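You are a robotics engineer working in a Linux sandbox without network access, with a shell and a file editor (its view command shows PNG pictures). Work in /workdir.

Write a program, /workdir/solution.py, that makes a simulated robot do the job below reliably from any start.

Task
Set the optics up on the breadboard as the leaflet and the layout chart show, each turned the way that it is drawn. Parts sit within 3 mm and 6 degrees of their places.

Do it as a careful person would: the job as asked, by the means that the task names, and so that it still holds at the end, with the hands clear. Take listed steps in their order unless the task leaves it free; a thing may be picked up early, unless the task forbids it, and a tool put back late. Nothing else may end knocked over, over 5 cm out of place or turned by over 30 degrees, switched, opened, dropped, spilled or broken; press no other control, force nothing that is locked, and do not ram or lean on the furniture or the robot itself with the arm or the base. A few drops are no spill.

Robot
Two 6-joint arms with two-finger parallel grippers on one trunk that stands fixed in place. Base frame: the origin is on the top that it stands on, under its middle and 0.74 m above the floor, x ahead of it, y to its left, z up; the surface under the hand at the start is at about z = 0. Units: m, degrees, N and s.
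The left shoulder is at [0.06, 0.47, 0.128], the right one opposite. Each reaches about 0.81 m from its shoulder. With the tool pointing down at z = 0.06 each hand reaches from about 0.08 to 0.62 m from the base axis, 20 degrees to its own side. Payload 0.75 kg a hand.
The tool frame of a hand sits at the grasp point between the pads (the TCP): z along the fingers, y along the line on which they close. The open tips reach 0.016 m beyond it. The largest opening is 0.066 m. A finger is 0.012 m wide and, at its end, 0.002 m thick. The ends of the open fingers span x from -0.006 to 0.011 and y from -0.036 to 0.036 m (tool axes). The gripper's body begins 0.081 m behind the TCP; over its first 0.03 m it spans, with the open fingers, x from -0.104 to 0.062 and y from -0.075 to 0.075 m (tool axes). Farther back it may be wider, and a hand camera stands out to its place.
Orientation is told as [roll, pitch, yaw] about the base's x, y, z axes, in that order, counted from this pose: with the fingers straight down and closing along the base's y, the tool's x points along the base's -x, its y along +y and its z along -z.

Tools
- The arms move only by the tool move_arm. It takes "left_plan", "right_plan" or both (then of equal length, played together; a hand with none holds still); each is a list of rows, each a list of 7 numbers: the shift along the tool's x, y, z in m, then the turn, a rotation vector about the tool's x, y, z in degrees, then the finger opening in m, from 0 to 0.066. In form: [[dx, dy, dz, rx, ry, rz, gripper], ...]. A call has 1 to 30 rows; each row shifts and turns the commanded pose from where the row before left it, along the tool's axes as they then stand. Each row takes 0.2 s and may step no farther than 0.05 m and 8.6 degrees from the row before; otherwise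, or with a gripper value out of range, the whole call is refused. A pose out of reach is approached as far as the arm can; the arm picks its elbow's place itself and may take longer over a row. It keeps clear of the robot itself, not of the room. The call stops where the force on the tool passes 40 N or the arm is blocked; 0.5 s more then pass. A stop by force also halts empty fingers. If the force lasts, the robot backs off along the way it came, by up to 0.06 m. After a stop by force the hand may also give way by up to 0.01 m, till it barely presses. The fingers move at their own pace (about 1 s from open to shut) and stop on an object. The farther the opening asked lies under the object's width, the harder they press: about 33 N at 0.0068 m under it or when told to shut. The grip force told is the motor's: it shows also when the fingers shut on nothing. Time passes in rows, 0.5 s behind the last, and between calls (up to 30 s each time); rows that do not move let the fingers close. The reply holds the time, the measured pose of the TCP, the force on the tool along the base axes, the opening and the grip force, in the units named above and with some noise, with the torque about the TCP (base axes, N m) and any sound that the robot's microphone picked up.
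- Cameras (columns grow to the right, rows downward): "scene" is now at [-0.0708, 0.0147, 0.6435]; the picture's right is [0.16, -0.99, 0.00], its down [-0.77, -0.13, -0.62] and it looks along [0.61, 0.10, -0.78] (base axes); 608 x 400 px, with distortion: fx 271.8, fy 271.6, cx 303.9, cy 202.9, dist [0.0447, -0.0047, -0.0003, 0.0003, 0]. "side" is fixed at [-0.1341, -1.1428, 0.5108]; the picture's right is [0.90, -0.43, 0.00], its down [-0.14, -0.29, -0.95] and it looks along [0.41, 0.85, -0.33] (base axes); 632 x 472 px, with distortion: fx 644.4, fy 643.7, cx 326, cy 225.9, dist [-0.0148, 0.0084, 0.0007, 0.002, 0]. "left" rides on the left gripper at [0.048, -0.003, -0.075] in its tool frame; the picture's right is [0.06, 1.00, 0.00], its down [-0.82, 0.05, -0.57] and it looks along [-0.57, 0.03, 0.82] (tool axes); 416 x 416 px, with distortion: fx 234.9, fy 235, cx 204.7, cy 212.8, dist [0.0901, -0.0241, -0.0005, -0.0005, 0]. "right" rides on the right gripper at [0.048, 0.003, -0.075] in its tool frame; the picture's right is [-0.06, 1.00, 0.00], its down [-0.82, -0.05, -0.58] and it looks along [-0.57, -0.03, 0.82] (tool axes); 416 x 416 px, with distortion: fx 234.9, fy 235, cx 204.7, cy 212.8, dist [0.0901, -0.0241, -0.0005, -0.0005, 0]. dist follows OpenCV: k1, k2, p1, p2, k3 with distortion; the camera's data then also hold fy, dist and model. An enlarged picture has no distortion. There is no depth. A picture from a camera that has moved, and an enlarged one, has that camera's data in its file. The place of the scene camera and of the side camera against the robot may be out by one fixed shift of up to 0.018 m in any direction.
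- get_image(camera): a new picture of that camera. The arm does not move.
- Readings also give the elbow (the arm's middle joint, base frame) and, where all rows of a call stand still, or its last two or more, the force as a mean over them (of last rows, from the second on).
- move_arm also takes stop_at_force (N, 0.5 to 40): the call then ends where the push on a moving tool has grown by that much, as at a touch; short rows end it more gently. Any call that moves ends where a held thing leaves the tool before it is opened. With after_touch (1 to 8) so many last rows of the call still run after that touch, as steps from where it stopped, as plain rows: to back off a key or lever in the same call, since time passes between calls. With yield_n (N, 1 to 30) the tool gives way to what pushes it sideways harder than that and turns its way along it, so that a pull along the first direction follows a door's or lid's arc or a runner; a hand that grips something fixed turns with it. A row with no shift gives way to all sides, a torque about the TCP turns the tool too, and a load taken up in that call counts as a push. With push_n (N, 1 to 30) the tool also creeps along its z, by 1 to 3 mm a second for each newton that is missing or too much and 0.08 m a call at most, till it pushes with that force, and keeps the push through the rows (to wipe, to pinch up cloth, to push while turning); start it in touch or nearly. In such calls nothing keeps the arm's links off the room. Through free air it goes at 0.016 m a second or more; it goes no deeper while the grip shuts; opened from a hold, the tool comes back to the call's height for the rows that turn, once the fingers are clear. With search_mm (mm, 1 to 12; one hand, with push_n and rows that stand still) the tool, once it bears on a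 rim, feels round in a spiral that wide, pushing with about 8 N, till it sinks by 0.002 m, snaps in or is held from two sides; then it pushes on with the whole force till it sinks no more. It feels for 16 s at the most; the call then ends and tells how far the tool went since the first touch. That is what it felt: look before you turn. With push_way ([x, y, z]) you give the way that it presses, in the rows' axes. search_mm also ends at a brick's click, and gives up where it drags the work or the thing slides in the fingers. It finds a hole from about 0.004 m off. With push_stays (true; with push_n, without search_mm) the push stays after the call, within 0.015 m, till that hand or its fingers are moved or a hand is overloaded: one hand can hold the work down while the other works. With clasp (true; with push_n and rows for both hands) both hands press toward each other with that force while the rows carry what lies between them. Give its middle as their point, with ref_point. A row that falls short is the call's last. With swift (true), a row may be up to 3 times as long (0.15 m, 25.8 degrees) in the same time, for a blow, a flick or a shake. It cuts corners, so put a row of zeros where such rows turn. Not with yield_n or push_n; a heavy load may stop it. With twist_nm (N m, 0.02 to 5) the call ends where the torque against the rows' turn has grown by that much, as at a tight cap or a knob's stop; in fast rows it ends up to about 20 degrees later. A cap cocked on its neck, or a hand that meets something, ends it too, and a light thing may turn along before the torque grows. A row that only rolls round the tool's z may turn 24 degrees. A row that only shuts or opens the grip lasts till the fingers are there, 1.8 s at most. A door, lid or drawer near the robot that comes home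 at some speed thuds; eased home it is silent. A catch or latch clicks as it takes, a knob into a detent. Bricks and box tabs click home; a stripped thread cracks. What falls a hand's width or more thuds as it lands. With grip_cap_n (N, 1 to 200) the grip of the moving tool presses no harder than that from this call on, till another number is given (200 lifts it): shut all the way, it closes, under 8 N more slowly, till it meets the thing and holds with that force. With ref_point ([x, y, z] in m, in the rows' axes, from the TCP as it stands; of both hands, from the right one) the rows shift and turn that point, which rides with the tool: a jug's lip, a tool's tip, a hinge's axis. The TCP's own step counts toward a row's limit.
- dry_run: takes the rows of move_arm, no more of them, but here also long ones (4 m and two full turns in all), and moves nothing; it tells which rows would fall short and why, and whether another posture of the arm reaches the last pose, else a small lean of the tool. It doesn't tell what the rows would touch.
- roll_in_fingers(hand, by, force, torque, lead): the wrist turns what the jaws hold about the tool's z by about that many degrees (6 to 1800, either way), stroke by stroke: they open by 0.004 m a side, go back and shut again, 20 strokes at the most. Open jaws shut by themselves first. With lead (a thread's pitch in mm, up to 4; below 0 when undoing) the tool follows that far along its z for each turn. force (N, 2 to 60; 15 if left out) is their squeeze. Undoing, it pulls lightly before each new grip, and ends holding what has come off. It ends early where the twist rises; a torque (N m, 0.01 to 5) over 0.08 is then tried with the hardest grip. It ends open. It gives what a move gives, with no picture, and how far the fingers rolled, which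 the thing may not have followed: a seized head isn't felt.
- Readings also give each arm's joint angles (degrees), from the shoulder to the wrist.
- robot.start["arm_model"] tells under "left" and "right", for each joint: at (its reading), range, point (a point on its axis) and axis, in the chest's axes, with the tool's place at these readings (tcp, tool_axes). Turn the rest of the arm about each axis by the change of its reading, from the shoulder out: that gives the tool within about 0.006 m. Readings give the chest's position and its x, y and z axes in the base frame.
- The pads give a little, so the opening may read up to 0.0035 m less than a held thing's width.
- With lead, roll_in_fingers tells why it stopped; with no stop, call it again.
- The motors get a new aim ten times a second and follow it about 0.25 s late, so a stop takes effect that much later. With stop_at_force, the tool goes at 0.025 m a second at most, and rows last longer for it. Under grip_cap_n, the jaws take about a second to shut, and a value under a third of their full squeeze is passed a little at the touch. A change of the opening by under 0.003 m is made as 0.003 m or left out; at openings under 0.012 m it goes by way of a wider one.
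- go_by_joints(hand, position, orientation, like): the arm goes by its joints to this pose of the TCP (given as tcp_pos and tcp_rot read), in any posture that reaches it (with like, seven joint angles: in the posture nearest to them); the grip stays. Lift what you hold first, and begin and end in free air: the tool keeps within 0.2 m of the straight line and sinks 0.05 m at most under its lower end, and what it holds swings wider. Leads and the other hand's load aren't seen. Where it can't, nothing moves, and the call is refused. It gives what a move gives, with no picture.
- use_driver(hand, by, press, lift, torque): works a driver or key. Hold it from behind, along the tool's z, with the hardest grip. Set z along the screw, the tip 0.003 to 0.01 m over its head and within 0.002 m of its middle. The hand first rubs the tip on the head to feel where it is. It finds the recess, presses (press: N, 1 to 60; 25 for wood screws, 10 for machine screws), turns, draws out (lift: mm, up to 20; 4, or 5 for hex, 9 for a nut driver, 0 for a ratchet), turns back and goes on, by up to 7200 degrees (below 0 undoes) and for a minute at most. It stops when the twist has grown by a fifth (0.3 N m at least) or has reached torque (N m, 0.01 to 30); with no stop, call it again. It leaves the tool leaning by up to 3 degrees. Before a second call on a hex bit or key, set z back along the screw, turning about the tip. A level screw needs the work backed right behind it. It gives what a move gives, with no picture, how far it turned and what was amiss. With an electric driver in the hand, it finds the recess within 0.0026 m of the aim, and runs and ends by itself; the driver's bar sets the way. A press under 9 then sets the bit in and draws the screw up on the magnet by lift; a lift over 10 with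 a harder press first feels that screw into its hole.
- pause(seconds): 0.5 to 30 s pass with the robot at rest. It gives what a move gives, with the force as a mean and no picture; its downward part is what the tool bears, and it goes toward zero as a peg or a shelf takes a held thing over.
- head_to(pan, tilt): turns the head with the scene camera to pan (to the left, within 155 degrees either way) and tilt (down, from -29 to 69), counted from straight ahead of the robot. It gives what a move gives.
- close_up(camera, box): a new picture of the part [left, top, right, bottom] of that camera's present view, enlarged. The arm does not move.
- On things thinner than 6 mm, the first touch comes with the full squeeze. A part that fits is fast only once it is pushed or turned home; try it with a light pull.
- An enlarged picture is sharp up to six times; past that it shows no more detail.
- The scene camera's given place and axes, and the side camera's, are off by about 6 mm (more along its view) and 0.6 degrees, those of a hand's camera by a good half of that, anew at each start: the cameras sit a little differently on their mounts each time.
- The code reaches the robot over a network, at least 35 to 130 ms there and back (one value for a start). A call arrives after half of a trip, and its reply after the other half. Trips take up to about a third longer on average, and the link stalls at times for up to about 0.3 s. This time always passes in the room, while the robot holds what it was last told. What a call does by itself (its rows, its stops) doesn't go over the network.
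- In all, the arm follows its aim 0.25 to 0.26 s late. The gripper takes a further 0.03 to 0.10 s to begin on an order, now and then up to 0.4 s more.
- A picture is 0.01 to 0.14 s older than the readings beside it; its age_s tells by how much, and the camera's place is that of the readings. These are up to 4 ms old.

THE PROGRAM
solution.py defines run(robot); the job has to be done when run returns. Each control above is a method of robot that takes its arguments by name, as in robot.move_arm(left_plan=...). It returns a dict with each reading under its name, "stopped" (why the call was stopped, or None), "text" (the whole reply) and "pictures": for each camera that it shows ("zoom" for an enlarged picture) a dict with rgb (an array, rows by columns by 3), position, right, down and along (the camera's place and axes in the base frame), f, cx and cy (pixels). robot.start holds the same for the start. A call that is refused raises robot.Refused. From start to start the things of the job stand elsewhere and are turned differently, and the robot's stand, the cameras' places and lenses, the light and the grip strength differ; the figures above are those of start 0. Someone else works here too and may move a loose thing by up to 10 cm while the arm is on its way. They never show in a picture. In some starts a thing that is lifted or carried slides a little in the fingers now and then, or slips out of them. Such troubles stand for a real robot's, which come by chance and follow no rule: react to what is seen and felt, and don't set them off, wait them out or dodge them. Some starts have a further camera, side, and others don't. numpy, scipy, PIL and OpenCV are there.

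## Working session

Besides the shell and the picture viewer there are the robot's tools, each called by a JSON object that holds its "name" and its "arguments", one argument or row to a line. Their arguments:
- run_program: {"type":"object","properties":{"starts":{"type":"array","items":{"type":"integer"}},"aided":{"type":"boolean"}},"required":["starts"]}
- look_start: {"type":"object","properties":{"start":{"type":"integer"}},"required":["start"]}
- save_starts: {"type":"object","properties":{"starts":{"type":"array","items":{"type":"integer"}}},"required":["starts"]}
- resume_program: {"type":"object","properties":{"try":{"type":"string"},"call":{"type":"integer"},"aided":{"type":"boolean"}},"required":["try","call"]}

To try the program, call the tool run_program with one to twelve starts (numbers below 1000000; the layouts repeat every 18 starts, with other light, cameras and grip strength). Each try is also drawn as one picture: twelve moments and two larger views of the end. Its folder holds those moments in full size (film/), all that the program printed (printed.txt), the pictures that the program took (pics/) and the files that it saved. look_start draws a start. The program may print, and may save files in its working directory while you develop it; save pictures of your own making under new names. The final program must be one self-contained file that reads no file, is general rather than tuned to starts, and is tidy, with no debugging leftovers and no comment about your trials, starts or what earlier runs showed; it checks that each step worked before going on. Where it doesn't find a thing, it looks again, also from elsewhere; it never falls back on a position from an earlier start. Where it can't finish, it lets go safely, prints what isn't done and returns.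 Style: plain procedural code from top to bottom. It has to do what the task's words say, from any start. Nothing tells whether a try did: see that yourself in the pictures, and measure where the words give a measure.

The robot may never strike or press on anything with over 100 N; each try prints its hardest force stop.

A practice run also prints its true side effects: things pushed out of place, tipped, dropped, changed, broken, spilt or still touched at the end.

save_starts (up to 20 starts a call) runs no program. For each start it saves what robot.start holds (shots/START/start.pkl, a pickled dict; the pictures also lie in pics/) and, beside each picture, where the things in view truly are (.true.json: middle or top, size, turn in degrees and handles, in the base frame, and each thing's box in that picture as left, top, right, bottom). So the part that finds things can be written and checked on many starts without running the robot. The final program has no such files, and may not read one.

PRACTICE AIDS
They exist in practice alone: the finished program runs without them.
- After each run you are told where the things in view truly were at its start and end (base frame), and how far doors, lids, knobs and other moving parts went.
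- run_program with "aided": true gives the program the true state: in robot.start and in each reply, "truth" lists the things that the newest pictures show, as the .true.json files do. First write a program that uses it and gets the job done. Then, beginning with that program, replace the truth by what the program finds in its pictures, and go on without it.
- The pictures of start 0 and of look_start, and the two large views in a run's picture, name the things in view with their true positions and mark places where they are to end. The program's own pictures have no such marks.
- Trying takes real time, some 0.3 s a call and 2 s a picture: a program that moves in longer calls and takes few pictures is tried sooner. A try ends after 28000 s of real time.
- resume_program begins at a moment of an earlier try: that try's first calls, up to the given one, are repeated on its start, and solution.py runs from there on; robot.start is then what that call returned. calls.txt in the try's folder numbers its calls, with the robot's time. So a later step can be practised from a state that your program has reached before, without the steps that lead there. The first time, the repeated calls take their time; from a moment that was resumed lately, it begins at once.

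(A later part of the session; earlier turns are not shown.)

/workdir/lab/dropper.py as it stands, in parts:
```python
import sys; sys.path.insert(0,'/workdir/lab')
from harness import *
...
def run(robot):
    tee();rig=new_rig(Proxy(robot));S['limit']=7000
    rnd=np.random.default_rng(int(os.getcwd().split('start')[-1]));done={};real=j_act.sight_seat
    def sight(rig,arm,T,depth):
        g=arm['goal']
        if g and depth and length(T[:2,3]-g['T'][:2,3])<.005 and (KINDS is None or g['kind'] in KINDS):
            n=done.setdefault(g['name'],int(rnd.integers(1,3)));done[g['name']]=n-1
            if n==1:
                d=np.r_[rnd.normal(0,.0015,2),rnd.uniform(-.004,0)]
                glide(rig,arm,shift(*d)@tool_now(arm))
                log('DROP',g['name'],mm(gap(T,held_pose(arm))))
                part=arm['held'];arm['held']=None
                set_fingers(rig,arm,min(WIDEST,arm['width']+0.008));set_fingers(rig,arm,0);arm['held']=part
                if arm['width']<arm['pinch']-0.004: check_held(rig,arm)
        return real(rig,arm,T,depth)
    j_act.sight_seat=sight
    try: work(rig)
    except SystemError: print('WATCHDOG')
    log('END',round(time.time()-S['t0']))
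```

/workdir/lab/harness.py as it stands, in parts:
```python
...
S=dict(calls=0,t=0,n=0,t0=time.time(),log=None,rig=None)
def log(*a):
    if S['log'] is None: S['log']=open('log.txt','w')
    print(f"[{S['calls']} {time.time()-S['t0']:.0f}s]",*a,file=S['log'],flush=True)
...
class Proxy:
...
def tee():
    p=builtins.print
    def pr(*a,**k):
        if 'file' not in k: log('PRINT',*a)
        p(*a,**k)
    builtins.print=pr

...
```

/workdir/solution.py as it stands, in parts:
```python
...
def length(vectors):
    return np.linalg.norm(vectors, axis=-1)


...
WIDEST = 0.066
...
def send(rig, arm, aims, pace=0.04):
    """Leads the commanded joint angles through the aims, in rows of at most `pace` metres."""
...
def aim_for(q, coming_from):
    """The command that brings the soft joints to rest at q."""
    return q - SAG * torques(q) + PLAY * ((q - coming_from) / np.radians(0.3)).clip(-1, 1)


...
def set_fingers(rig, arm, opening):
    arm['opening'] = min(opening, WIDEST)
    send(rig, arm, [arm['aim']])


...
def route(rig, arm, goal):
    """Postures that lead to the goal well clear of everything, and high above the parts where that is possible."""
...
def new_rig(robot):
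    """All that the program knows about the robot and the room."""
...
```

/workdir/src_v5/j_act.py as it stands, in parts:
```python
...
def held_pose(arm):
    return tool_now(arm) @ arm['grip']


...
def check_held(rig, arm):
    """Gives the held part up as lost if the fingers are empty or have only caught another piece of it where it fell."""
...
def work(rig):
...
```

```bash
cd /workdir; for s in 517 519; do echo "== $s"; awk '/MOVE filter/{f=1} /MOVE mirror/{f=0} f' runs/054_start$s/log.txt | grep -v askew | cut -c1-150 | head -90; done
```

```text
== 517
[1401 1453s] MOVE filter left cost 3.3 w16 tilt 30>30 from [ 164.6 -154.4    0.1] up1.00 to [-55.  125.   64.8] up1.00
[1404 1455s] look filter share 0.74 score 140
[1404 1455s] slant [0. 0. 0. 0. 0. 0.]
[1406 1456s] glide [ 1.6  0.  -2.  -0.1  0.1  0. ]
[1408 1456s] look filter share 0.76 score 145
[1408 1456s] slant [0. 0. 0. 0. 0. 0.]
[1409 1457s] glide [ 1.9 -0.9 -1.6  0.2  0.  -0.1]
[1411 1457s] settled [ 0.2  0.6  0.5 -0.5 -0.4  0.1]
[1412 1458s] shut -0.0012
[1416 1460s] grip filter share 0.69 score 106 [-0.3 -0.4  0.1  0.1 -0.1 -0. ] [-0.1 -0.1  0.1 -0.2  0.1 -0.1] 0
[1416 1460s] CARRY filter left cost 2.2 w15 tilt 30>30 from [ 163.9 -154.6    0.8] up1.00 to [-55.  125.   64.8] up1.00
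[1420 1465s] bench bench share 0.68 score 0 [ 0.3 -0.1 -0.4  0.   0.   0. ]
[1421 1465s] afar 0.62 [-0.1 -0.3 -0.1]
[1421 1466s] grip filter share 0.50 score 8 [-0.   0.  -0.1 -0.  -0.   0. ] [-0.1 -2.2 -0.3 -4.1  0.2  0.1] 1
[1422 1467s] glide [ 0.8 -1.2 -1.1 -0.   0.1  0. ]
[1423 1467s] DROP filter at (-55, 125) mm [-1.  -3.2  9.2 -0.1  0.2  0.1]
[1427 1469s] bench bench share 0.60 score 0 [ 0.5 -0.  -0.6  0.   0.   0. ]
[1428 1469s] afar 0.70 [-0.1 -0.3  0.1]
[1428 1470s] grip filter share 0.47 score -27 [  0.1   0.5  -5.3 -13.9  -0.3   0.4] [0. 0. 0. 0. 0. 0.] 31
[1428 1470s] sink -1.3 5.3 [-1.51, 0.08] 0
[1429 1471s] sink -1.7 4.0 [-1.13, 0.18] 2
[1430 1471s] sink -1.6 2.4 [-0.63, 0.26] 3
[1431 1472s] sink -2.0 1.8 [-0.41, 0.29] 5
[1432 1472s] sink -2.0 1.6 [-0.29, 0.32] 6
[1433 1472s] sink -1.8 1.3 [-0.02, 0.31] 8
[1434 1473s] sink -1.7 1.2 [-0.02, 0.3] 9
[1435 1473s] sink -1.8 1.2 [0.01, 0.3] 10
[1436 1473s] sink -1.7 0.9 [0.09, 0.21] 12
[1437 1474s] sink -1.6 0.8 [0.13, 0.17] 13
[1438 1474s] sink -1.6 0.8 [0.16, 0.14] 15
[1439 1474s] sink -1.5 0.8 [0.17, 0.12] 16
[1442 1476s] bench bench share 0.70 score 0 [ 0.5  0.  -0.5  0.   0.   0. ]
[1443 1476s] afar 0.65 [-0.2 -0.3  0.1]
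[1443 1476s] grip filter share 0.44 score -20 [ 0.1  0.  -0.   0.   0.1 -0.2] [-0.6 -0.1 -0.  -0.2  1.  -0.4] 4
[1444 1477s] glide [ 0.9 -0.1 -2.2  0.1 -0.3 -0.2]
[1446 1478s] bench bench share 0.65 score 0 [-0.   0.  -0.4  0.   0.   0. ]
[1447 1478s] afar 0.61 [-0.1 -0.3 -0.1]
[1447 1478s] grip filter share 0.52 score 45 [-0.9 -0.3  0.2 -0.3  1.6  0. ] [0. 0. 0. 0. 0. 0.] 21
[1447 1478s] sink 7.3 1.7 [-0.47, 0.04] 0
[1448 1479s] sink 2.6 0.9 [-0.24, 0.09] 0
[1449 1479s] sink -0.3 1.4 [0.18, 0.29] 0
[1450 1480s] sink -0.3 0.9 [0.13, 0.2] 2
[1451 1480s] sink -2.7 1.6 [0.05, 0.38] 5
[1452 1480s] sink -2.9 1.6 [0.07, 0.37] 7
[1453 1481s] sink -2.8 1.5 [0.07, 0.37] 8
[1454 1481s] sink -2.7 1.4 [0.06, 0.33] 10
[1455 1482s] sink -2.5 1.4 [0.09, 0.32] 11
[1456 1482s] sink -2.2 1.2 [0.1, 0.27] 12
[1457 1482s] sink -1.7 1.3 [0.22, 0.26] 14
[1458 1483s] sink -1.6 1.3 [0.22, 0.26] 15
[1459 1483s] sink -1.5 1.2 [0.21, 0.21] 17
[1462 1485s] bench bench share 0.64 score 0 [ 0.   0.  -0.3  0.   0.   0. ]
[1463 1485s] afar 0.60 [-0.2 -0.4  0. ]
[1463 1485s] grip filter share 0.60 score 57 [-0.1  0.1 -0.1 -0.   0.1  0. ] [-0.   0.  -0.1 -0.   0.1  0. ] 0
[1464 1486s] glide [ 0.9  0.1 -1.4  0.2 -0.1  0.2]
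[1466 1487s] bench bench share 0.63 score 0 [ 0.1 -0.1 -0.4  0.   0.   0. ]
[1467 1487s] afar 0.61 [-0.1 -0.3 -0.1]
[1467 1487s] grip filter share 0.50 score 40 [-0.  0.  0.  0.  0. -0.] [-0.   0.   0.   0.1  0.  -0.1] 1
[1467 1487s] sink 7.6 2.7 [-0.13, -0.65] 0
[1468 1488s] sink 6.5 0.5 [0.13, -0.02] 0
[1469 1488s] sink 3.3 0.6 [0.14, 0.09] 0
[1470 1489s] sink -0.5 1.5 [0.35, 0.2] 0
[1471 1489s] sink -0.6 1.6 [0.37, 0.19] 2
[1472 1489s] sink -0.6 1.6 [0.37, 0.19] 3
[1473 1490s] sink -0.3 1.0 [0.11, 0.23] 5
[1474 1490s] sink -0.3 1.0 [0.11, 0.23] 6
[1475 1490s] sink -0.3 1.1 [0.16, 0.21] 8
[1476 1491s] sink -0.2 1.0 [0.16, 0.2] 9
[1477 1491s] sink -0.1 1.0 [0.16, 0.19] 10
[1478 1492s] sink -0.1 0.9 [0.15, 0.17] 12
[1479 1492s] sink -0.0 0.9 [0.15, 0.16] 13
[1480 1492s] sink 0.1 0.8 [0.13, 0.16] 15
[1481 1493s] sink 0.1 0.7 [0.12, 0.12] 16
[1482 1493s] PRINT Setback: the filter does not go in.
[1483 1494s] CARRY filter left cost 2.1 w15 tilt 16>16 from [ 163.9 -154.6    0.8] up1.00 to [-55.  125.   64.8] up1.00
[1486 1498s] bench bench share 0.71 score 0 [0.1 0.2 0.  0.  0.  0. ]
[1487 1498s] afar 0.56 [-0.1 -0.4  0. ]
[1487 1498s] grip filter share 0.63 score 183 [ 0.6  0.4 -0.2  0.3 -1.  -0.1] [0. 0. 0. 0. 0. 0.] 9
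[1488 1499s] glide [-0.4  0.7 -0.5 -0.3 -0.  -0.1]
[1490 1500s] bench bench share 0.69 score 0 [0.  0.3 0.1 0.  0.  0. ]
[1491 1500s] afar 0.59 [-0.2 -0.4  0.3]
[1491 1500s] grip filter share 0.62 score 187 [ 0.  -0.1  0.  -0.1  0.   0. ] [ 0.1 -0.2  0.1 -0.3 -0.1  0.1] 1
[1491 1500s] sink 8.4 1.7 [-0.26, -0.33] 0
[1492 1501s] sink 2.1 1.6 [-0.17, -0.35] 0
[1493 1501s] sink 1.3 0.5 [-0.08, 0.09] 0
[1494 1501s] sink -1.3 0.7 [0.13, 0.11] 4
[1495 1502s] sink -4.6 1.1 [0.18, 0.2] 7
[1497 1502s] grip filter share 0.56 score 70 [-0.1 -0.1  0.2  0.   0.1 -0.1] [-0.1 -0.2  0.4 -0.2  0.2 -0.1] -1
[1497 1502s] home True [ 0.4 -0.3  0.5 -1.7  1.4  0.1]
[1503 1504s] look filter share 0.64 score 63
== 519
[1361 1100s] MOVE filter right cost 2.7 w36 tilt 30>30 from [ 166.5 -294.8   -0.5] up1.00 to [-55.  125.   64.8] up1.00
[1364 1101s] look filter share 0.70 score 157
[1364 1101s] slant [0. 0. 0. 0. 0. 0.]
[1366 1102s] glide [ 0.4  2.2 -0.8 -0.  -0.2 -0.2]
[1368 1102s] look filter share 0.69 score 133
[1368 1102s] slant [0. 0. 0. 0. 0. 0.]
[1369 1103s] glide [-1.9  1.9 -1.7 -0.4 -0.3  0.2]
[1370 1103s] settled [ 1.1 -0.8  1.4  0.4  0.2  0.3]
[1371 1104s] shut -0.0009
[1375 1105s] grip filter share 0.78 score 162 [-0.1 -0.1 -0.2  0.   0.1 -0. ] [-0.1  0.  -0.   0.1  0.1 -0.3] 0
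[1375 1106s] CARRY filter right cost 2.5 w35 tilt 30>30 from [ 167.  -295.    -0.2] up1.00 to [-55.  125.   64.8] up1.00
[1378 1109s] bench bench share 0.66 score 0 [-0.1  0.6 -0.2  0.   0.   0. ]
[1379 1109s] afar 0.56 [-0.1  0.   0.1]
[1379 1111s] grip filter share 0.58 score 128 [ 0.   0.  -0.1  0.   0.1 -0. ] [-0.1  0.1 -0.1  0.1 -0.2 -0.3] 1
[1380 1112s] glide [-0.3 -1.6 -1.2  0.  -0.1  0.5]
[1381 1112s] DROP filter at (-55, 125) mm [-0.4 -1.8 11.3  0.  -0.3  0.6]
[1385 1113s] bench bench share 0.69 score 0 [ 0.2 -0.1 -0.5  0.   0.   0. ]
[1386 1114s] afar 0.58 [-0.1  0.   0. ]
[1386 1116s] grip filter share 0.63 score 135 [  2.7  -7.   -6.5 -14.9   0.2  -0.5] [0. 0. 0. 0. 0. 0.] 226
[1386 1116s] sink 0.2 8.8 [-2.05, -1.14] 0
[1387 1117s] sink 0.2 3.6 [-0.73, -0.58] 2
[1388 1117s] sink 0.2 1.1 [0.02, -0.26] 3
[1389 1117s] sink 0.1 1.0 [0.03, -0.24] 5
[1390 1118s] sink 0.1 0.6 [-0.02, -0.15] 8
[1391 1118s] sink -0.6 0.5 [-0.15, -0.02] 12
[1392 1118s] sink -0.7 0.8 [-0.21, 0.07] 13
[1393 1119s] sink -0.7 1.0 [-0.26, 0.1] 14
[1394 1119s] sink -1.1 2.0 [-0.44, 0.33] 16
[1395 1119s] sink -1.2 1.9 [-0.41, 0.3] 18
[1398 1121s] bench bench share 0.66 score 0 [-0.3  0.6 -0.2  0.   0.   0. ]
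[1399 1121s] afar 0.57 [-0.1  0.   0.1]
[1399 1121s] grip filter share 0.60 score 134 [ 0.7  1.4 -0.4  3.  -2.  -0.4] [0. 0. 0. 0. 0. 0.] 69
[1400 1122s] glide [-0.2 -0.  -4.3 -0.6 -0.4  0.1]
[1402 1123s] bench bench share 0.71 score 0 [-0.2  0.4 -0.3  0.   0.   0. ]
[1403 1123s] afar 0.63 [-0.2 -0.   0.1]
[1403 1123s] grip filter share 0.55 score 97 [ 0.1  0.   0.   0.1 -0.   0. ] [0.1 0.  0.1 0.2 0.1 0.1] 1
[1403 1123s] sink 4.8 0.3 [0.1, 0.01] 0
[1404 1124s] sink 2.2 1.4 [0.24, -0.28] 0
[1405 1124s] sink 1.8 1.8 [0.2, -0.41] 0
[1406 1124s] sink 2.0 1.9 [0.16, -0.44] 2
[1407 1125s] sink 3.5 1.1 [-0.14, 0.23] 3
[1408 1125s] sink 3.5 1.2 [-0.25, 0.24] 3
[1409 1125s] sink 3.5 1.4 [-0.27, 0.26] 3
[1410 1126s] sink 2.9 0.3 [-0.08, 0.01] 3
[1411 1126s] sink 2.9 0.8 [-0.05, 0.19] 3
[1412 1127s] sink 2.7 1.0 [-0.08, 0.24] 3
[1413 1127s] sink 2.7 1.0 [-0.08, 0.24] 3
[1414 1127s] sink 2.6 1.1 [-0.09, 0.25] 3
[1417 1129s] bench bench share 0.70 score 0 [-0.   0.5 -0.1  0.   0.   0. ]
[1418 1129s] afar 0.60 [-0.2  0.   0. ]
[1418 1129s] grip filter share 0.56 score 111 [-0.1  0.1 -0.   0.1  0.1  0. ] [-0.4  0.2 -0.   0.5  0.8  0. ] 4
[1419 1130s] glide [-1.5  0.9  4.5  0.4  0.3  0.4]
[1421 1131s] bench bench share 0.71 score 0 [-0.2  0.5 -0.1  0.   0.   0. ]
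[1422 1131s] afar 0.60 [-0.2 -0.   0.1]
[1422 1132s] grip filter share 0.52 score 71 [-0.1  0.1 -0.   0.1  0.1  0.1] [-0.1  0.1  0.1  0.2  0.5  0.3] 2
[1422 1132s] sink 13.2 1.0 [0.04, 0.24] 0
[1423 1132s] sink 8.4 1.3 [0.27, -0.23] 0
[1424 1132s] sink 2.7 1.9 [0.37, -0.37] 0
[1425 1133s] sink 0.7 1.5 [0.27, -0.29] 0
[1426 1133s] sink 0.2 1.7 [0.3, -0.33] 2
[1427 1134s] sink 0.0 1.0 [0.3, -0.1] 3
[1428 1134s] sink -0.1 1.0 [0.3, -0.1] 5
[1429 1134s] sink -0.1 0.6 [0.2, -0.01] 6
[1430 1135s] sink -1.6 0.5 [-0.01, 0.12] 10
[1431 1135s] sink -1.7 0.5 [-0.01, 0.12] 11
[1432 1135s] sink -1.9 0.5 [-0.01, 0.13] 12
[1433 1136s] sink -2.0 0.5 [0.0, 0.13] 14
[1434 1136s] sink -2.1 0.6 [0.0, 0.13] 15
[1435 1136s] sink -2.3 0.6 [-0.0, 0.14] 17
[1436 1137s] PRINT Setback: the filter does not go in.
[1437 1139s] CARRY filter right cost 4.1 w37 tilt 33>33 from [ 167.  -295.    -0.2] up1.00 to [-55.  125.   64.8] up1.00
[1440 1141s] bench bench share 0.69 score 0 [-0.1  0.4 -0.2  0.   0.   0. ]
[1441 1141s] afar 0.56 [-0.1  0.   0.1]
[1441 1141s] grip filter share 0.59 score 117 [ 0.7  1.3  0.   2.8 -1.  -0.4] [0. 0. 0. 0. 0. 0.] 48
[1442 1142s] glide [0.2 1.6 3.5 0.4 0.1 0.3]
[1444 1143s] bench bench share 0.69 score 0 [-0.1  0.2 -0.2  0.   0.   0. ]
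[1445 1143s] afar 0.60 [-0.2 -0.   0.1]
[1445 1144s] grip filter share 0.56 score 98 [ 0.1 -0.  -0.  -0.  -0.   0. ] [ 0.1  0.   0.   0.1 -0.2  0. ] 0
[1445 1144s] sink 12.1 1.0 [0.27, -0.11] 0
[1446 1144s] sink 5.8 1.5 [0.44, 0.13] 0
[1447 1144s] sink -2.0 2.0 [0.31, -0.42] 0
[1448 1145s] sink -2.1 1.1 [0.32, -0.1] 2
[1449 1145s] sink -2.2 0.8 [0.19, -0.13] 3
[1450 1146s] sink -4.0 0.4 [0.12, -0.04] 7
[1452 1146s] grip filter share 0.53 score 62 [ 0.   0.1  0.   0.2 -0.   0. ] [ 0.1  0.2  0.1  0.5 -0.1 -0.2] 3
[1452 1146s] home True [ 0.4 -0.   0.8 -0.9 -0.7 -0. ]
[1458 1148s] look filter share 0.64 score 114
[1458 1148s] handsaw [ 0.5  0.2 -0.2  0.   0.1 -0.3]
[1458 1148s] bench bench share 0.65 score 0 [-0.1  0.4  0.3  0.   0.   0. ]
[1461 1150s] placed [ 0.6  0.4 -0.6  0.1  0.2 -0.3]
```

```bash
cd /workdir; sed -n 137,180p src/d_arm.py; sed -n 205,357p src/d_arm.py
```

```text
def follow(rig, arm, path, pace=0.04):
    send(rig, arm, aim_for(np.array(path), np.array([arm['q'], *path[:-1]])), pace)


def glide(rig, arm, T, pace=0.012):
    """Moves the tool to T in a straight line."""
    start = tool_at(arm, arm['q'])
    way = gap(start, T)
    shares = np.linspace(0, 1, int(length(way[:3]) / 0.02) + 2)[1:]
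    follow(rig, arm, joints_for(arm, start @ nudge(shares[:, None] * way)), pace)


def tool_now(arm):
    return tool_at(arm, arm['q'])


def fine_turns(arm, point, target):
    """The turns of the shoulder and of the two wrist joints that take a point of the tool to the target.

    Also tells how far the wrist has to move that point, and how far the point is from the shoulder's axis.
    """
    here = carry(tool_now(arm), point)
    levers = (carry(tool_at(arm, arm['q'] + 1e-4 * np.eye(6)[[1, 3, 4]]), point) - here) * 1e4
    turns = np.linalg.solve(levers @ levers.T + 1e-4 * np.eye(3), levers @ (target - here))
    return turns, length(turns[1:] @ levers[1:]), length(levers[0])


def trim(rig, arm, shoulder_turn, wrist_turns):
    aim = arm['aim'] + np.r_[0, shoulder_turn, 0, wrist_turns, 0]
    send(rig, arm, [aim, aim])


def settle(rig, arm, point, target, sideways, upward):
    """Brings a point of the tool to the target: the shoulder sets the height, the finer wrist does the rest."""
    pushed = 0.0
    for _ in range(7):
        turns, aside, radius = fine_turns(arm, point, target)
        too_high = abs(turns[0]) * radius > upward
        pushed += too_high * turns[0] * radius
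        if (aside < sideways and not too_high) or pushed > 0.015:
            return
        trim(rig, arm, too_high * turns[0], 0.7 * turns[1:] * (aside > sideways / 2))



BALLS = hand_balls()
# Points along the inner edges of the fingers, which those balls round off.
FINGER_EDGES = np.array([(x, side * y, z, 0, side / 2) for side in (1, -1) for x0, x1 in ((-6, -19), (10, 17))
                         for x, y, z in np.linspace((x0, 1.2, 5), (x1, 4.9, -30), 6)]) * (MM, MM, MM, MM, 1)
# Larger balls that the robot, of its own accord, keeps off its base and its upper arm.
GUARD = np.array([(2, 0, -1, 28, 0.5), (2, 0, -1, 28, -0.5), (2, 2, -45, 44, 0.5), (2, -2, -45, 44, -0.5),
                  (-2, 64, -82, 30, 0), (-2, -64, -82, 30, 0), (-81, 0, -114, 43, 0),
                  (52, 0, -82, 26, 0)]) * (MM, MM, MM, MM, 1)


def hand_points(tools, opening, balls=BALLS):
    """The middles of the gripper's balls, for each pose of the tool."""
    across = np.multiply.outer(opening, balls[:, 4])
    return carry(tools, balls[:, :3]) + across[..., None] * tools[..., None, :3, 1]


def guard_room(q, opening):
    """Roughly the gap that is left before the robot holds the hand back from its own body."""
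    balls, up = hand_points(forward(q), opening, GUARD), links(q)[0][..., None, :, 2]
    from_base = np.hypot((length(balls[..., :2]) - 0.099).clip(0), (balls[..., 2] + 0.054).clip(0))
    from_arm = length(balls - up * (balls * up).sum(-1, keepdims=True).clip(0)) - 0.033
    return (np.minimum(from_base, from_arm) - GUARD[:, 3]).min(-1)


def robot_agrees(rig, arm, tools, opening):
    """Whether the robot would take the tool to these poses. It is asked only if they are close to its body."""
    q = joints_for(arm, tools)
    aims = q - SAG * torques(q)
    if guard_room(aims, opening).min() > 0.015:
        return True
    postures = np.r_[np.linspace(arm['aim'], parked(arm), 4), np.linspace(parked(arm), aims[0], 6)[1:-1], aims]
    if not arm['held']:
        set_fingers(rig, arm, opening)
    text = rig['robot'].dry_run(**{arm['hand'] + '_plan': rows_between(arm, postures)})['text']
    if not arm['held']:
        set_fingers(rig, arm, WIDEST)
    short = re.search(r'fall short: row ([\d, ]+)', text)
    return not short or int(short[1].split(',')[-1]) < len(postures) - len(aims)


def clearances(points, radii, things):
    """The least gap that each set of balls leaves to each thing and, in the last column, to the table."""
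    room = np.full((len(points), len(things) + 1), FAR)
    room[:, -1] = (points[..., 2] - radii).min(1).clip(None, FAR)
    low, high = points.min(1), points.max(1)
    for i, thing in enumerate(things):
        corners = carry(thing['T'], thing['model']['corners'])
        near = np.flatnonzero(((low < corners.max(0) + FAR) & (high > corners.min(0) - FAR)).all(1))
        if len(near):
            away = distance(thing['model'], carry(inverse(thing['T']), points[near]))
            room[near, i] = np.where(away < FAR - MM, away - radii, FAR).min(1)
    return room


def outline_of(kind):
    """A few points that cover a part's surface."""
    model = model_of(kind)
    return np.r_[model['skin']['at'][::10], model['edges']['at'][::12]]


def known_parts(rig, but=None):
    return [part for part in rig['parts'] if part is not but and part['T'] is not None]


def surroundings(rig, but=None):
    """All that stands or lies about."""
    return rig['fixtures'] + known_parts(rig, but)


def arm_room(rig, arm, q):
    """For each posture: the least gap that the arm and its load leave, and the height of their lowest point."""
    tools, held = tool_at(arm, q), arm['held']
    _, _, _, elbow, wrist = links(q + arm['offset'])
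    forearm = carry(arm['base'], np.stack([wrist + share * (elbow - wrist) for share in (0.2, 0.4, 0.6)], 1))
    points, radii = [hand_points(tools, arm['width']), forearm], [BALLS[:, 3], np.full(3, 0.04)]
    if held:
        points.append(carry(tools @ arm['grip'], outline_of(held['kind'])))
        radii.append(np.zeros(points[-1].shape[1]))
    points, radii = np.concatenate(points, 1), np.concatenate(radii)
    room = np.minimum(clearances(points, radii, surroundings(rig, held)).min(1), guard_room(q, arm['width']) + 0.006)
    return room, (points[..., 2] - radii).min(1)


def route(rig, arm, goal):
    """Postures that lead to the goal well clear of everything, and high above the parts where that is possible."""
    ends = np.array([arm['q'], goal])
    tools = tool_at(arm, ends)
    inward = unit((arm['base'][:3, 3] - tools[:, :3, 3]) * (1, 1, 0))
    raised = np.concatenate([joints_for(arm, shift(*(pull * inward + (0, 0, rise)).T) @ tools)
                             for pull, rise in lattice((0, 0.03, 0.08, -0.06), (0.03, 0.07, 0.12, 0.2))]
                            + [joints_for(arm, tools @ shift(z=-back)) for back in (0.03, 0.06)])
    random = np.random.default_rng(0)
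    between = ends[0] + random.random((30, 1)) * (ends[1] - ends[0]) + random.normal(0, 0.2, (30, 6))
    others = np.r_[raised, between - (0, 0.4, -0.2, 0, 0, 0), [parked(arm)]]
    others = others[reachable(others)]
    nodes = np.r_[ends, others[arm_room(rig, arm, others)[0] > 0.004]]
    room, height = arm_room(rig, arm, nodes)
    place = tool_at(arm, nodes)[:, :3, 3]
    lowness = (0.135 - np.minimum.outer(height, height)).clip(0)
    cost = (0.1 + np.abs(nodes - nodes[:, None]).max(-1)
            + 300 * lowness * length((place - place[:, None])[..., :2]))
    passed = set()
    while True:
        total, before = dijkstra(cost, indices=0, return_predecessors=True)
        if np.isinf(total[1]):
            return None
        path = [1]
        while path[0] != 0:
            path.insert(0, before[path[0]])
        for a, b in set(zip(path, path[1:])) - passed:
            q = np.linspace(nodes[a], nodes[b], int(np.abs(nodes[a] - nodes[b]).max() / 0.025) + 2)
            from_ends = length(tool_at(arm, q)[:, None, :3, 3] - place[:2])
            needed = (room[:2] - 0.0015 + 0.12 * from_ends).min(1).clip(None, 0.018)
            if reachable(q[len(q) // 2]) and (arm_room(rig, arm, q)[0] > needed).all():
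                passed.add((a, b))
            else:
                cost[a, b] = cost[b, a] = np.inf
        if set(zip(path, path[1:])) <= passed:
            return nodes[path[1:]]


def travel(rig, arm, goal, bound_for=None):
    """Goes to the goal. Without a free way, a hand that is hemmed in draws back, or else its errand is shunned."""
    path = route(rig, arm, goal)
    arm['parked'] = arm['parked'] and path is None
    if path is None:
        if arm_room(rig, arm, arm['q'][None])[0][0] < 0.012:
            glide(rig, arm, shift(z=0.03) @ tool_now(arm) if arm['held'] else tool_now(arm) @ shift(z=-0.03))
        else:
            arm['attempt'] = bound_for
        raise Mishap(f"the {arm['hand']} arm has no free way")
    aims = aim_for(path, np.r_[[arm['q']], path[:-1]])
    send(rig, arm, np.repeat(aims, 2, axis=0)[:-1])


def parked(arm):
    return backward(shift(0.24, 0.04 * HANDS[arm['hand']], 0.17) @ DOWN)


def park(rig, arm):
    """Takes the arm out of the other one's way and out of the scene camera's view."""
    if not arm['parked']:
        travel(rig, arm, parked(arm))
        if arm['opening'] < WIDEST and not arm['held']:
            set_fingers(rig, arm, WIDEST)
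        go_by_joints(rig, arm, arm['aim'])
        arm['parked'] = True


def park_both(rig):
    for arm in rig['arms'].values():
        park(rig, arm)
```

```bash
cd /workdir; cat > lab/dropper2.py <<'F'
import sys; sys.path.insert(0,'/workdir/lab')
from harness import *
from j_act import *
import j_act,os
def run(robot):
    tee();rig=new_rig(Proxy(robot));S['limit']=7000
    rnd=np.random.default_rng(int(os.getcwd().split('start')[-1]));done=set();real=j_act.travel
    def trav(rig,arm,goal,bound_for=None):
        g=arm.get('goal')
        if arm['held'] and g and bound_for is not None and g['name'] not in done and length((bound_for@arm['grip'])[:2,3]-g['T'][:2,3])<.005:
            done.add(g['name']);path=route(rig,arm,goal)
            if path is not None:
                nodes=np.r_[[arm['q']],path];u=rnd.uniform(.35,.95)*len(path);k=int(u)
                p=np.r_[nodes[1:k+1],[nodes[k]+(u-k)*(nodes[k+1]-nodes[k])]];arm['parked']=False
                send(rig,arm,np.repeat(aim_for(p,np.r_[[arm['q']],p[:-1]]),2,axis=0)[:-1])
                log('DROP',g['name'],held_pose(arm)[:3,3]*1e3)
                part=arm['held'];arm['held']=None
                set_fingers(rig,arm,min(WIDEST,arm['width']+0.012));set_fingers(rig,arm,0);arm['held']=part
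                check_held(rig,arm)
        return real(rig,arm,goal,bound_for)
    j_act.travel=trav
    try: work(rig)
    except SystemError: print('WATCHDOG')
    log('END',round(time.time()-S['t0']))
F
cp lab/dropper2.py solution.py
```

```text
(no output)
```

{"name": "run_program", "arguments": {
  "starts": [505,520]
}}

```text
start 505: the program ran to its end; ended at 3371 s after 2529 calls; force stops 0; side effects: wj cube was dropped, not set down; wj shield was dropped, not set down; wj isolator was dropped, not set down; wj mirror1 was dropped, not set down; wj half was dropped, not set down; picture: runs/055_start505/film.png
truly, at the start (base frame, m): fibre collimator middle [0.179, -0.188, 0.039], turned -129.0 degrees; half-wave plate middle [0.368, 0.291, 0.049], turned -112.0 degrees; brass iris middle [0.347, -0.333, 0.017], turned -43.0 degrees; silver mirror middle [0.228, 0.274, 0.018], turned 66.0 degrees; silver mirror middle [0.495, -0.16, 0.029], turned -20.0 degrees; silver mirror middle [0.339, 0.18, 0.017], turned -95.0 degrees; quarter-wave plate middle [0.252, -0.197, 0.053], turned 125.0 degrees; focusing lens middle [0.495, -0.014, 0.053], turned 63.0 degrees; red photodiode middle [0.205, 0.384, 0.047], turned -84.0 degrees; beam dump middle [0.2, -0.088, 0.039], turned -100.0 degrees; optical isolator middle [0.492, -0.433, 0.013], turned -34.0 degrees; splitter cube middle [0.175, 0.076, 0.015], turned -33.0 degrees; vapour cell middle [0.175, -0.287, 0.014], turned 176.0 degrees; magnetic shield middle [0.525, 0.36, 0.017], turned 91.0 degrees; filter block middle [0.165, -0.353, 0.018], turned -136.0 degrees; layout chart middle [0.64, -0.3, 0.133], turned -90.0 degrees
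truly, at the end (base frame, m): 
Setback: the iris has slipped out of the fingers.
Setback: the half-wave plate has slipped out of the fingers.
Setback: the lens is not where it was.
Setback: the isolator has slipped out of the fingers.
Setback: the fibre collimator has slipped out of the fingers.
Setback: the lens has slipped out of the fingers.
Setback: the photodiode has slipped out of the fingers.
Setback: the mirror has slipped out of the fingers.
Setback: the mirror has slipped out of the fingers.
Setback: the quarter-wave plate is not where it was.
Setback: the quarter-wave plate has slipped out of the fingers.
Setback: the filter has slipped out of the fingers.
Setback: the mirror has slipped out of the fingers.
Setback: the vapour cell has slipped out of the fingers.
Setback: the beam dump has slipped out of the fingers.
Setback: the splitter cube has slipped out of the fingers.
Setback: the shield has slipped out of the fingers.
All parts are set up as the chart shows.

start 520: the program ran to its end; ended at 3809 s after 2711 calls; force stops 0; side effects: wj mirror1 was dropped, not set down; wj half was dropped, not set down; wj mirror0 was dropped, not set down; wj collimator was dropped, not set down; wj iris was dropped, not set down; wj diode was dropped, not set down; picture: runs/055_start520/film.png
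truly, at the start (base frame, m): fibre collimator middle [0.311, -0.337, 0.039], turned -1.0 degrees; half-wave plate middle [0.34, 0.317, 0.041], turned 105.0 degrees; brass iris middle [0.279, -0.274, 0.045], turned 170.0 degrees; silver mirror middle [0.369, 0.407, 0.024], turned 109.0 degrees; silver mirror middle [0.294, -0.478, 0.019], turned 21.0 degrees; silver mirror middle [0.484, 0.459, 0.019], turned 47.0 degrees; quarter-wave plate middle [0.433, -0.025, 0.053], turned 89.0 degrees; focusing lens middle [0.241, 0.587, 0.041], turned -124.0 degrees; red photodiode middle [0.444, 0.08, 0.059], turned 2.0 degrees; beam dump middle [0.464, -0.402, 0.039], turned -142.0 degrees; optical isolator middle [0.058, -0.245, 0.013], turned 137.0 degrees; splitter cube middle [0.11, 0.621, 0.015], turned -93.0 degrees; vapour cell middle [0.056, -0.111, 0.014], turned 11.0 degrees; magnetic shield middle [0.357, 0.562, 0.017], turned 54.0 degrees; filter block middle [0.055, -0.338, 0.018], turned -43.0 degrees; layout chart middle [0.608, -0.133, 0.133], turned -88.0 degrees
truly, at the end (base frame, m): fibre collimator middle [0.409, 0.269, 0.06], turned 0.0 degrees; half-wave plate middle [0.41, 0.13, 0.061], turned 0.0 degrees; brass iris middle [0.41, 0.06, 0.065], turned 3.0 degrees; silver mirror middle [0.254, 0.283, 0.062], turned 0.0 degrees; silver mirror middle [0.25, -0.075, 0.062], turned 135.0 degrees; silver mirror middle [0.415, -0.075, 0.062], turned -135.0 degrees; quarter-wave plate middle [0.297, 0.089, 0.027], turned -84.0 degrees; focusing lens middle [0.31, 0.0, 0.061], turned 89.0 degrees; red photodiode middle [0.362, 0.0, 0.067], turned -90.0 degrees; beam dump middle [0.464, -0.402, 0.039], turned -142.0 degrees; optical isolator middle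 [0.09, 0.112, 0.013], turned 0.0 degrees; splitter cube middle [0.106, 0.621, 0.015], turned -92.0 degrees; vapour cell middle [0.056, -0.111, 0.014], turned 11.0 degrees; magnetic shield middle [0.357, 0.562, 0.017], turned 54.0 degrees; filter block middle [0.255, 0.224, 0.083], turned -90.0 degrees; leaflet middle [0.602, 0.346, 0.133], turned -90.0 degrees
Setback: the iris has slipped out of the fingers.
Setback: the half-wave plate has slipped out of the fingers.
Setback: the isolator is not where it was.
Setback: the isolator has slipped out of the fingers.
Setback: the fibre collimator has slipped out of the fingers.
Setback: the isolator has moved.
Setback: the lens has slipped out of the fingers.
Setback: the photodiode has slipped out of the fingers.
Setback: the right arm stopped in row 2 (right hand): the held thing left the tool; the commanded pose is now the measured one.
Setback: the mirror has slipped out of the fingers.
Setback: the mirror has slipped out of the fingers.
Setback: the mirror has slipped out of the fingers.
Setback: the quarter-wave plate has slipped out of the fingers.
Setback: the left arm stopped in row 18 (left hand): the held thing left the tool; the commanded pose is now the measured one.
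Setback: the isolator has slipped out of the fingers.
Setback: the left arm stopped in row 6 (left hand): the held thing left the tool; the commanded pose is now the measured one.
Setback: the filter has slipped out of the fingers.
Setback: the mirror has slipped out of the fingers.
Setback: the left arm stopped in row 8 (left hand): the held thing left the tool; the commanded pose is now the measured one.
Setback: the isolator has slipped out of the fingers.
Not done: isolator at (100, 100) mm; quarter-wave plate at (-55, 75) mm; vapour cell at (-55, -8) mm; beam dump at (-112, -100) mm; splitter cube at (-55, -100) mm; shield at (-55, -8) mm.
```

```bash
cd /workdir; cp lab/solution_v5.py solution.py; grep -E "DROP|PRINT|exam |push|MOVE|CARRY|placed" runs/055_start520/log.txt | awk '/DROP quarter/{f=1} f' | cut -c1-160
```

```text
[1703 2031s] DROP quarter-wave plate at (-55, 75) mm [ 11.9  25.5 149.3]
[1705 2032s] PRINT Setback: the quarter-wave plate has slipped out of the fingers.
[1742 2053s] exam quarter-wave plate share 0.43 score 56 [-12.9 -10.6  26.9   3.    0.2  37.2]
[1749 2071s] MOVE isolator left cost 2.0 w26 tilt 0>0 from [100.3 100.1  69.4] up1.00 to [-220.   10.    0.] up1.00
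[1764 2084s] CARRY isolator left cost 2.0 w25 tilt 0>0 from [100.3 100.1  70.3] up1.00 to [-220.   10.    0.] up1.00
[1777 2095s] placed [ 0.1  0.7  0.2 -0.  -0.  -0.2]
[1784 2100s] MOVE isolator left cost 2.0 w26 tilt 0>0 from [-219.9   10.7    0.2] up1.00 to [100.  100.   69.6] up1.00
[1797 2106s] CARRY isolator left cost 2.6 w25 tilt 0>0 from [-219.9   10.6    0.3] up1.00 to [100.  100.   69.6] up1.00
[1819 2119s] placed [ 0.1  0.4 -0.1  0.   0.   0. ]
[1824 2132s] MOVE isolator left cost 2.0 w26 tilt 0>0 from [100.4  99.9  69.5] up1.00 to [-220.   10.    0.] up1.00
[1837 2143s] CARRY isolator left cost 2.0 w25 tilt 0>0 from [100.3  99.7  70.4] up1.00 to [-220.   10.    0.] up1.00
[1838 2146s] PRINT Setback: the left arm stopped in row 18 (left hand): the held thing left the tool; the commanded pose is now the measured one.
[1842 2147s] PRINT Setback: the isolator has slipped out of the fingers.
[1873 2163s] exam isolator share 0.86 score 270 [-265.6  -37.5   13.3    1.     1.   229.6]
[1880 2171s] MOVE isolator left cost 3.8 w26 tilt 26>25 from [-265.9  -38.2    0.3] up1.00 to [100.  100.   69.6] up1.00
[1893 2178s] CARRY isolator left cost 3.5 w26 tilt 27>25 from [-266.5  -38.4    0.4] up1.00 to [100.  100.   69.6] up1.00
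[1917 2191s] placed [ 0.6  0.6 -0.3  0.2 -0.2 -0.2]
[1933 2200s] MOVE filter right cost 5.4 w16 tilt 30>30 from [-254.3 -438.3   -0.3] up1.00 to [-220.   10.    0.] up1.00
[1948 2212s] CARRY filter right cost 4.2 w15 tilt 29>29 from [-254.6 -439.3   -0.3] up1.00 to [-220.   10.    0.] up1.00
[1962 2222s] placed [-0.9  1.7 -0.  -0.   0.1 -0.2]
[1969 2226s] MOVE filter left cost 2.0 w36 tilt 0>0 from [-218.4    9.    -0. ] up1.00 to [-55.  125.   64.8] up1.00
[1982 2232s] CARRY filter left cost 2.0 w35 tilt 0>0 from [-219.2    9.6    0.2] up1.00 to [-55.  125.   64.8] up1.00
[1983 2233s] PRINT Setback: the left arm stopped in row 6 (left hand): the held thing left the tool; the commanded pose is now the measured one.
[1984 2233s] PRINT Setback: the filter has slipped out of the fingers.
[2018 2250s] exam filter share 0.76 score 149 [-176.6   30.     9.1    2.     0.   213.9]
[2025 2289s] MOVE filter left cost 6.3 w36 tilt 0>0 from [-194.1   34.     9.2] up-0.00 to [-204.4    1.     8. ] up0.00
[2038 2315s] CARRY filter left cost 6.2 w35 tilt 1>0 from [-194.8   33.4    8. ] up-0.00 to [-204.4    1.     8. ] up0.00
[2052 2326s] placed [ 0.1  1.5  1.  -0.1 -0.1 -0. ]
[2064 2377s] MOVE mirror left cost 7.4 w40 tilt 9>9 from [ 19.5 294.2  23.2] up-0.16 to [-276.3  119.2   14.5] up-0.15
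[2077 2401s] CARRY mirror left cost 7.0 w39 tilt 9>9 from [ 19.3 293.8  22.1] up-0.15 to [-59.2 463.7  14.5] up-0.15
[2090 2411s] placed [ 0.4  1.7  0.3  0.8  0.1 -1.8]
[2097 2416s] MOVE mirror left cost 3.9 w38 tilt 44>55 from [-60.8 463.   14.1] up-0.15 to [-55. 175.  20.] up1.00
[2110 2421s] CARRY mirror left cost 3.4 w37 tilt 45>55 from [-61.2 462.1  14.2] up-0.16 to [-55. 175.  20.] up1.00
[2111 2422s] DROP mirror at (-55, 175) mm [-45.5 461.4 174.2]
[2113 2423s] PRINT Setback: the mirror has slipped out of the fingers.
[2147 2483s] exam mirror share 0.72 score 386 [-171.8  534.7   13.     2.     0.3  277.6]
[2154 2516s] MOVE mirror left cost 6.7 w40 tilt 21>21 from [-197.1  567.3    6.2] up0.33 to [-198.7  142.6    5.3] up0.32
[2167 2538s] CARRY mirror left cost 6.1 w40 tilt 22>22 from [-197.3  567.     5.4] up0.33 to [-198.7  142.6    5.3] up0.32
[2180 2548s] placed [ 1.3  0.2 -1.5  0.2 -0.4  0.3]
[2187 2551s] MOVE mirror left cost 3.0 w38 tilt 44>30 from [-197.   143.2    5.9] up0.32 to [-55. 175.  20.] up1.00
[2206 2559s] CARRY mirror left cost 2.4 w37 tilt 43>30 from [-196.8  142.8    5.4] up0.33 to [-55. 175.  20.] up1.00
[2231 2573s] placed [-0.1 -0.1  0.4 -0.1  0.1  0.3]
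[2236 2587s] MOVE isolator left cost 2.0 w26 tilt 0>0 from [100.6  99.4  69.3] up1.00 to [-190.  -50.    0.] up1.00
[2250 2598s] CARRY isolator left cost 2.0 w25 tilt 0>0 from [100.4  99.7  70.3] up1.00 to [-190.  -50.    0.] up1.00
[2251 2600s] PRINT Setback: the left arm stopped in row 8 (left hand): the held thing left the tool; the commanded pose is now the measured one.
[2252 2601s] PRINT Setback: the isolator has slipped out of the fingers.
[2283 2617s] exam isolator share 0.75 score 239 [ 28.9  27.9  25.3   1.    1.  222. ]
[2290 2623s] MOVE isolator left cost 2.2 w26 tilt 15>15 from [28.9 27.9 12.3] up1.00 to [100.  100.   69.6] up1.00
[2303 2630s] CARRY isolator left cost 2.1 w25 tilt 15>15 from [28.8 28.  12.6] up1.00 to [100.  100.   69.6] up1.00
[2326 2642s] placed [ 0.3  0.5 -0.5 -0.2 -0.5  0.1]
[2331 2655s] MOVE isolator left cost 2.1 w26 tilt 1>0 from [100.5  99.7  69.1] up1.00 to [-190.  -50.    0.] up1.00
[2344 2667s] CARRY isolator left cost 2.0 w25 tilt 1>1 from [100.4  99.5  70.1] up1.00 to [-190.  -50.    0.] up1.00
[2357 2675s] placed [-0.3  1.1  0.6  0.  -0.  -0.2]
[2364 2679s] MOVE isolator left cost 2.0 w26 tilt 0>0 from [-190.3  -48.9    0.6] up1.00 to [100.  100.   69.6] up1.00
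[2377 2685s] CARRY isolator left cost 2.0 w25 tilt 0>0 from [-190.4  -48.9    0.8] up1.00 to [100.  100.   69.6] up1.00
[2403 2698s] placed [ 0.3  0.8 -0.4 -0.  -0.   0. ]
[2408 2710s] MOVE isolator left cost 2.0 w26 tilt 0>0 from [100.8  99.7  69.2] up1.00 to [-190.  -50.    0.] up1.00
[2421 2721s] CARRY isolator left cost 2.0 w25 tilt 0>0 from [100.5  99.6  70.4] up1.00 to [-190.  -50.    0.] up1.00
[2433 2728s] placed [ 1.9  1.   0.5 -0.  -0.1 -0.3]
[2440 2732s] MOVE isolator left cost 2.0 w26 tilt 0>0 from [-188.1  -49.     0.5] up1.00 to [100.  100.   69.6] up1.00
[2453 2738s] CARRY isolator left cost 2.0 w25 tilt 0>0 from [-188.4  -48.8    0.7] up1.00 to [100.  100.   69.6] up1.00
[2476 2750s] placed [-0.1  0.3 -0.2 -0.  -0.  -0. ]
[2486 2755s] MOVE filter left cost 3.2 w36 tilt 45>45 from [-204.5    2.8    8.1] up-0.00 to [-55.  125.   64.8] up1.00
[2499 2762s] CARRY filter left cost 2.9 w35 tilt 45>45 from [-204.3    2.4    8.3] up-0.00 to [-55.  125.   64.8] up1.00
[2523 2775s] placed [ 1.2  0.3 -0.1 -0.1 -0.1 -0.4]
[2528 2788s] MOVE isolator left cost 2.0 w26 tilt 0>0 from [100.3 100.1  69.4] up1.00 to [-220.   10.    0.] up1.00
[2542 2800s] CARRY isolator left cost 2.0 w25 tilt 1>1 from [100.3 100.   70.3] up1.00 to [-220.   10.    0.] up1.00
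[2555 2807s] placed [-0.2  2.3  0.2 -0.  -0.  -0.1]
[2562 2811s] MOVE isolator left cost 2.0 w26 tilt 0>0 from [-220.2   12.3    0.2] up1.00 to [100.  100.   69.6] up1.00
[2581 2818s] CARRY isolator left cost 2.0 w25 tilt 0>0 from [-220.    12.3    0.3] up1.00 to [100.  100.   69.6] up1.00
[2604 2830s] placed [ 0.1  0.4 -0.1  0.1  0.2 -0.1]
[2609 2844s] MOVE isolator left cost 2.0 w26 tilt 0>0 from [100.4  99.9  69.5] up1.00 to [-220.   10.    0.] up1.00
[2622 2856s] CARRY isolator left cost 2.0 w25 tilt 0>0 from [100.5  99.7  70.3] up1.00 to [-220.   10.    0.] up1.00
[2635 2863s] placed [-0.1  1.3  0.3 -0.  -0.  -0.6]
[2642 2867s] MOVE isolator left cost 2.0 w26 tilt 0>0 from [-220.1   11.3    0.3] up1.00 to [100.  100.   69.6] up1.00
[2655 2874s] CARRY isolator left cost 2.1 w25 tilt 0>0 from [-220.4   11.6    0.5] up1.00 to [100.  100.   69.6] up1.00
[2678 2886s] placed [ 0.4  0.7 -0.6 -0.3 -0.2  0. ]
[2683 2898s] MOVE isolator left cost 2.1 w26 tilt 0>0 from [100.7  99.6  69. ] up1.00 to [-220.   10.    0.] up1.00
[2696 2908s] CARRY isolator left cost 2.0 w25 tilt 0>0 from [100.4  99.6  70.3] up1.00 to [-220.   10.    0.] up1.00
[2709 2915s] placed [-0.1  2.5  0.6  0.  -0.1 -0.1]
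[2711 2917s] PRINT Not done: isolator at (100, 100) mm; quarter-wave plate at (-55, 75) mm; vapour cell at (-55, -8) mm; beam dump at (-112, -100) mm; splitter 
```

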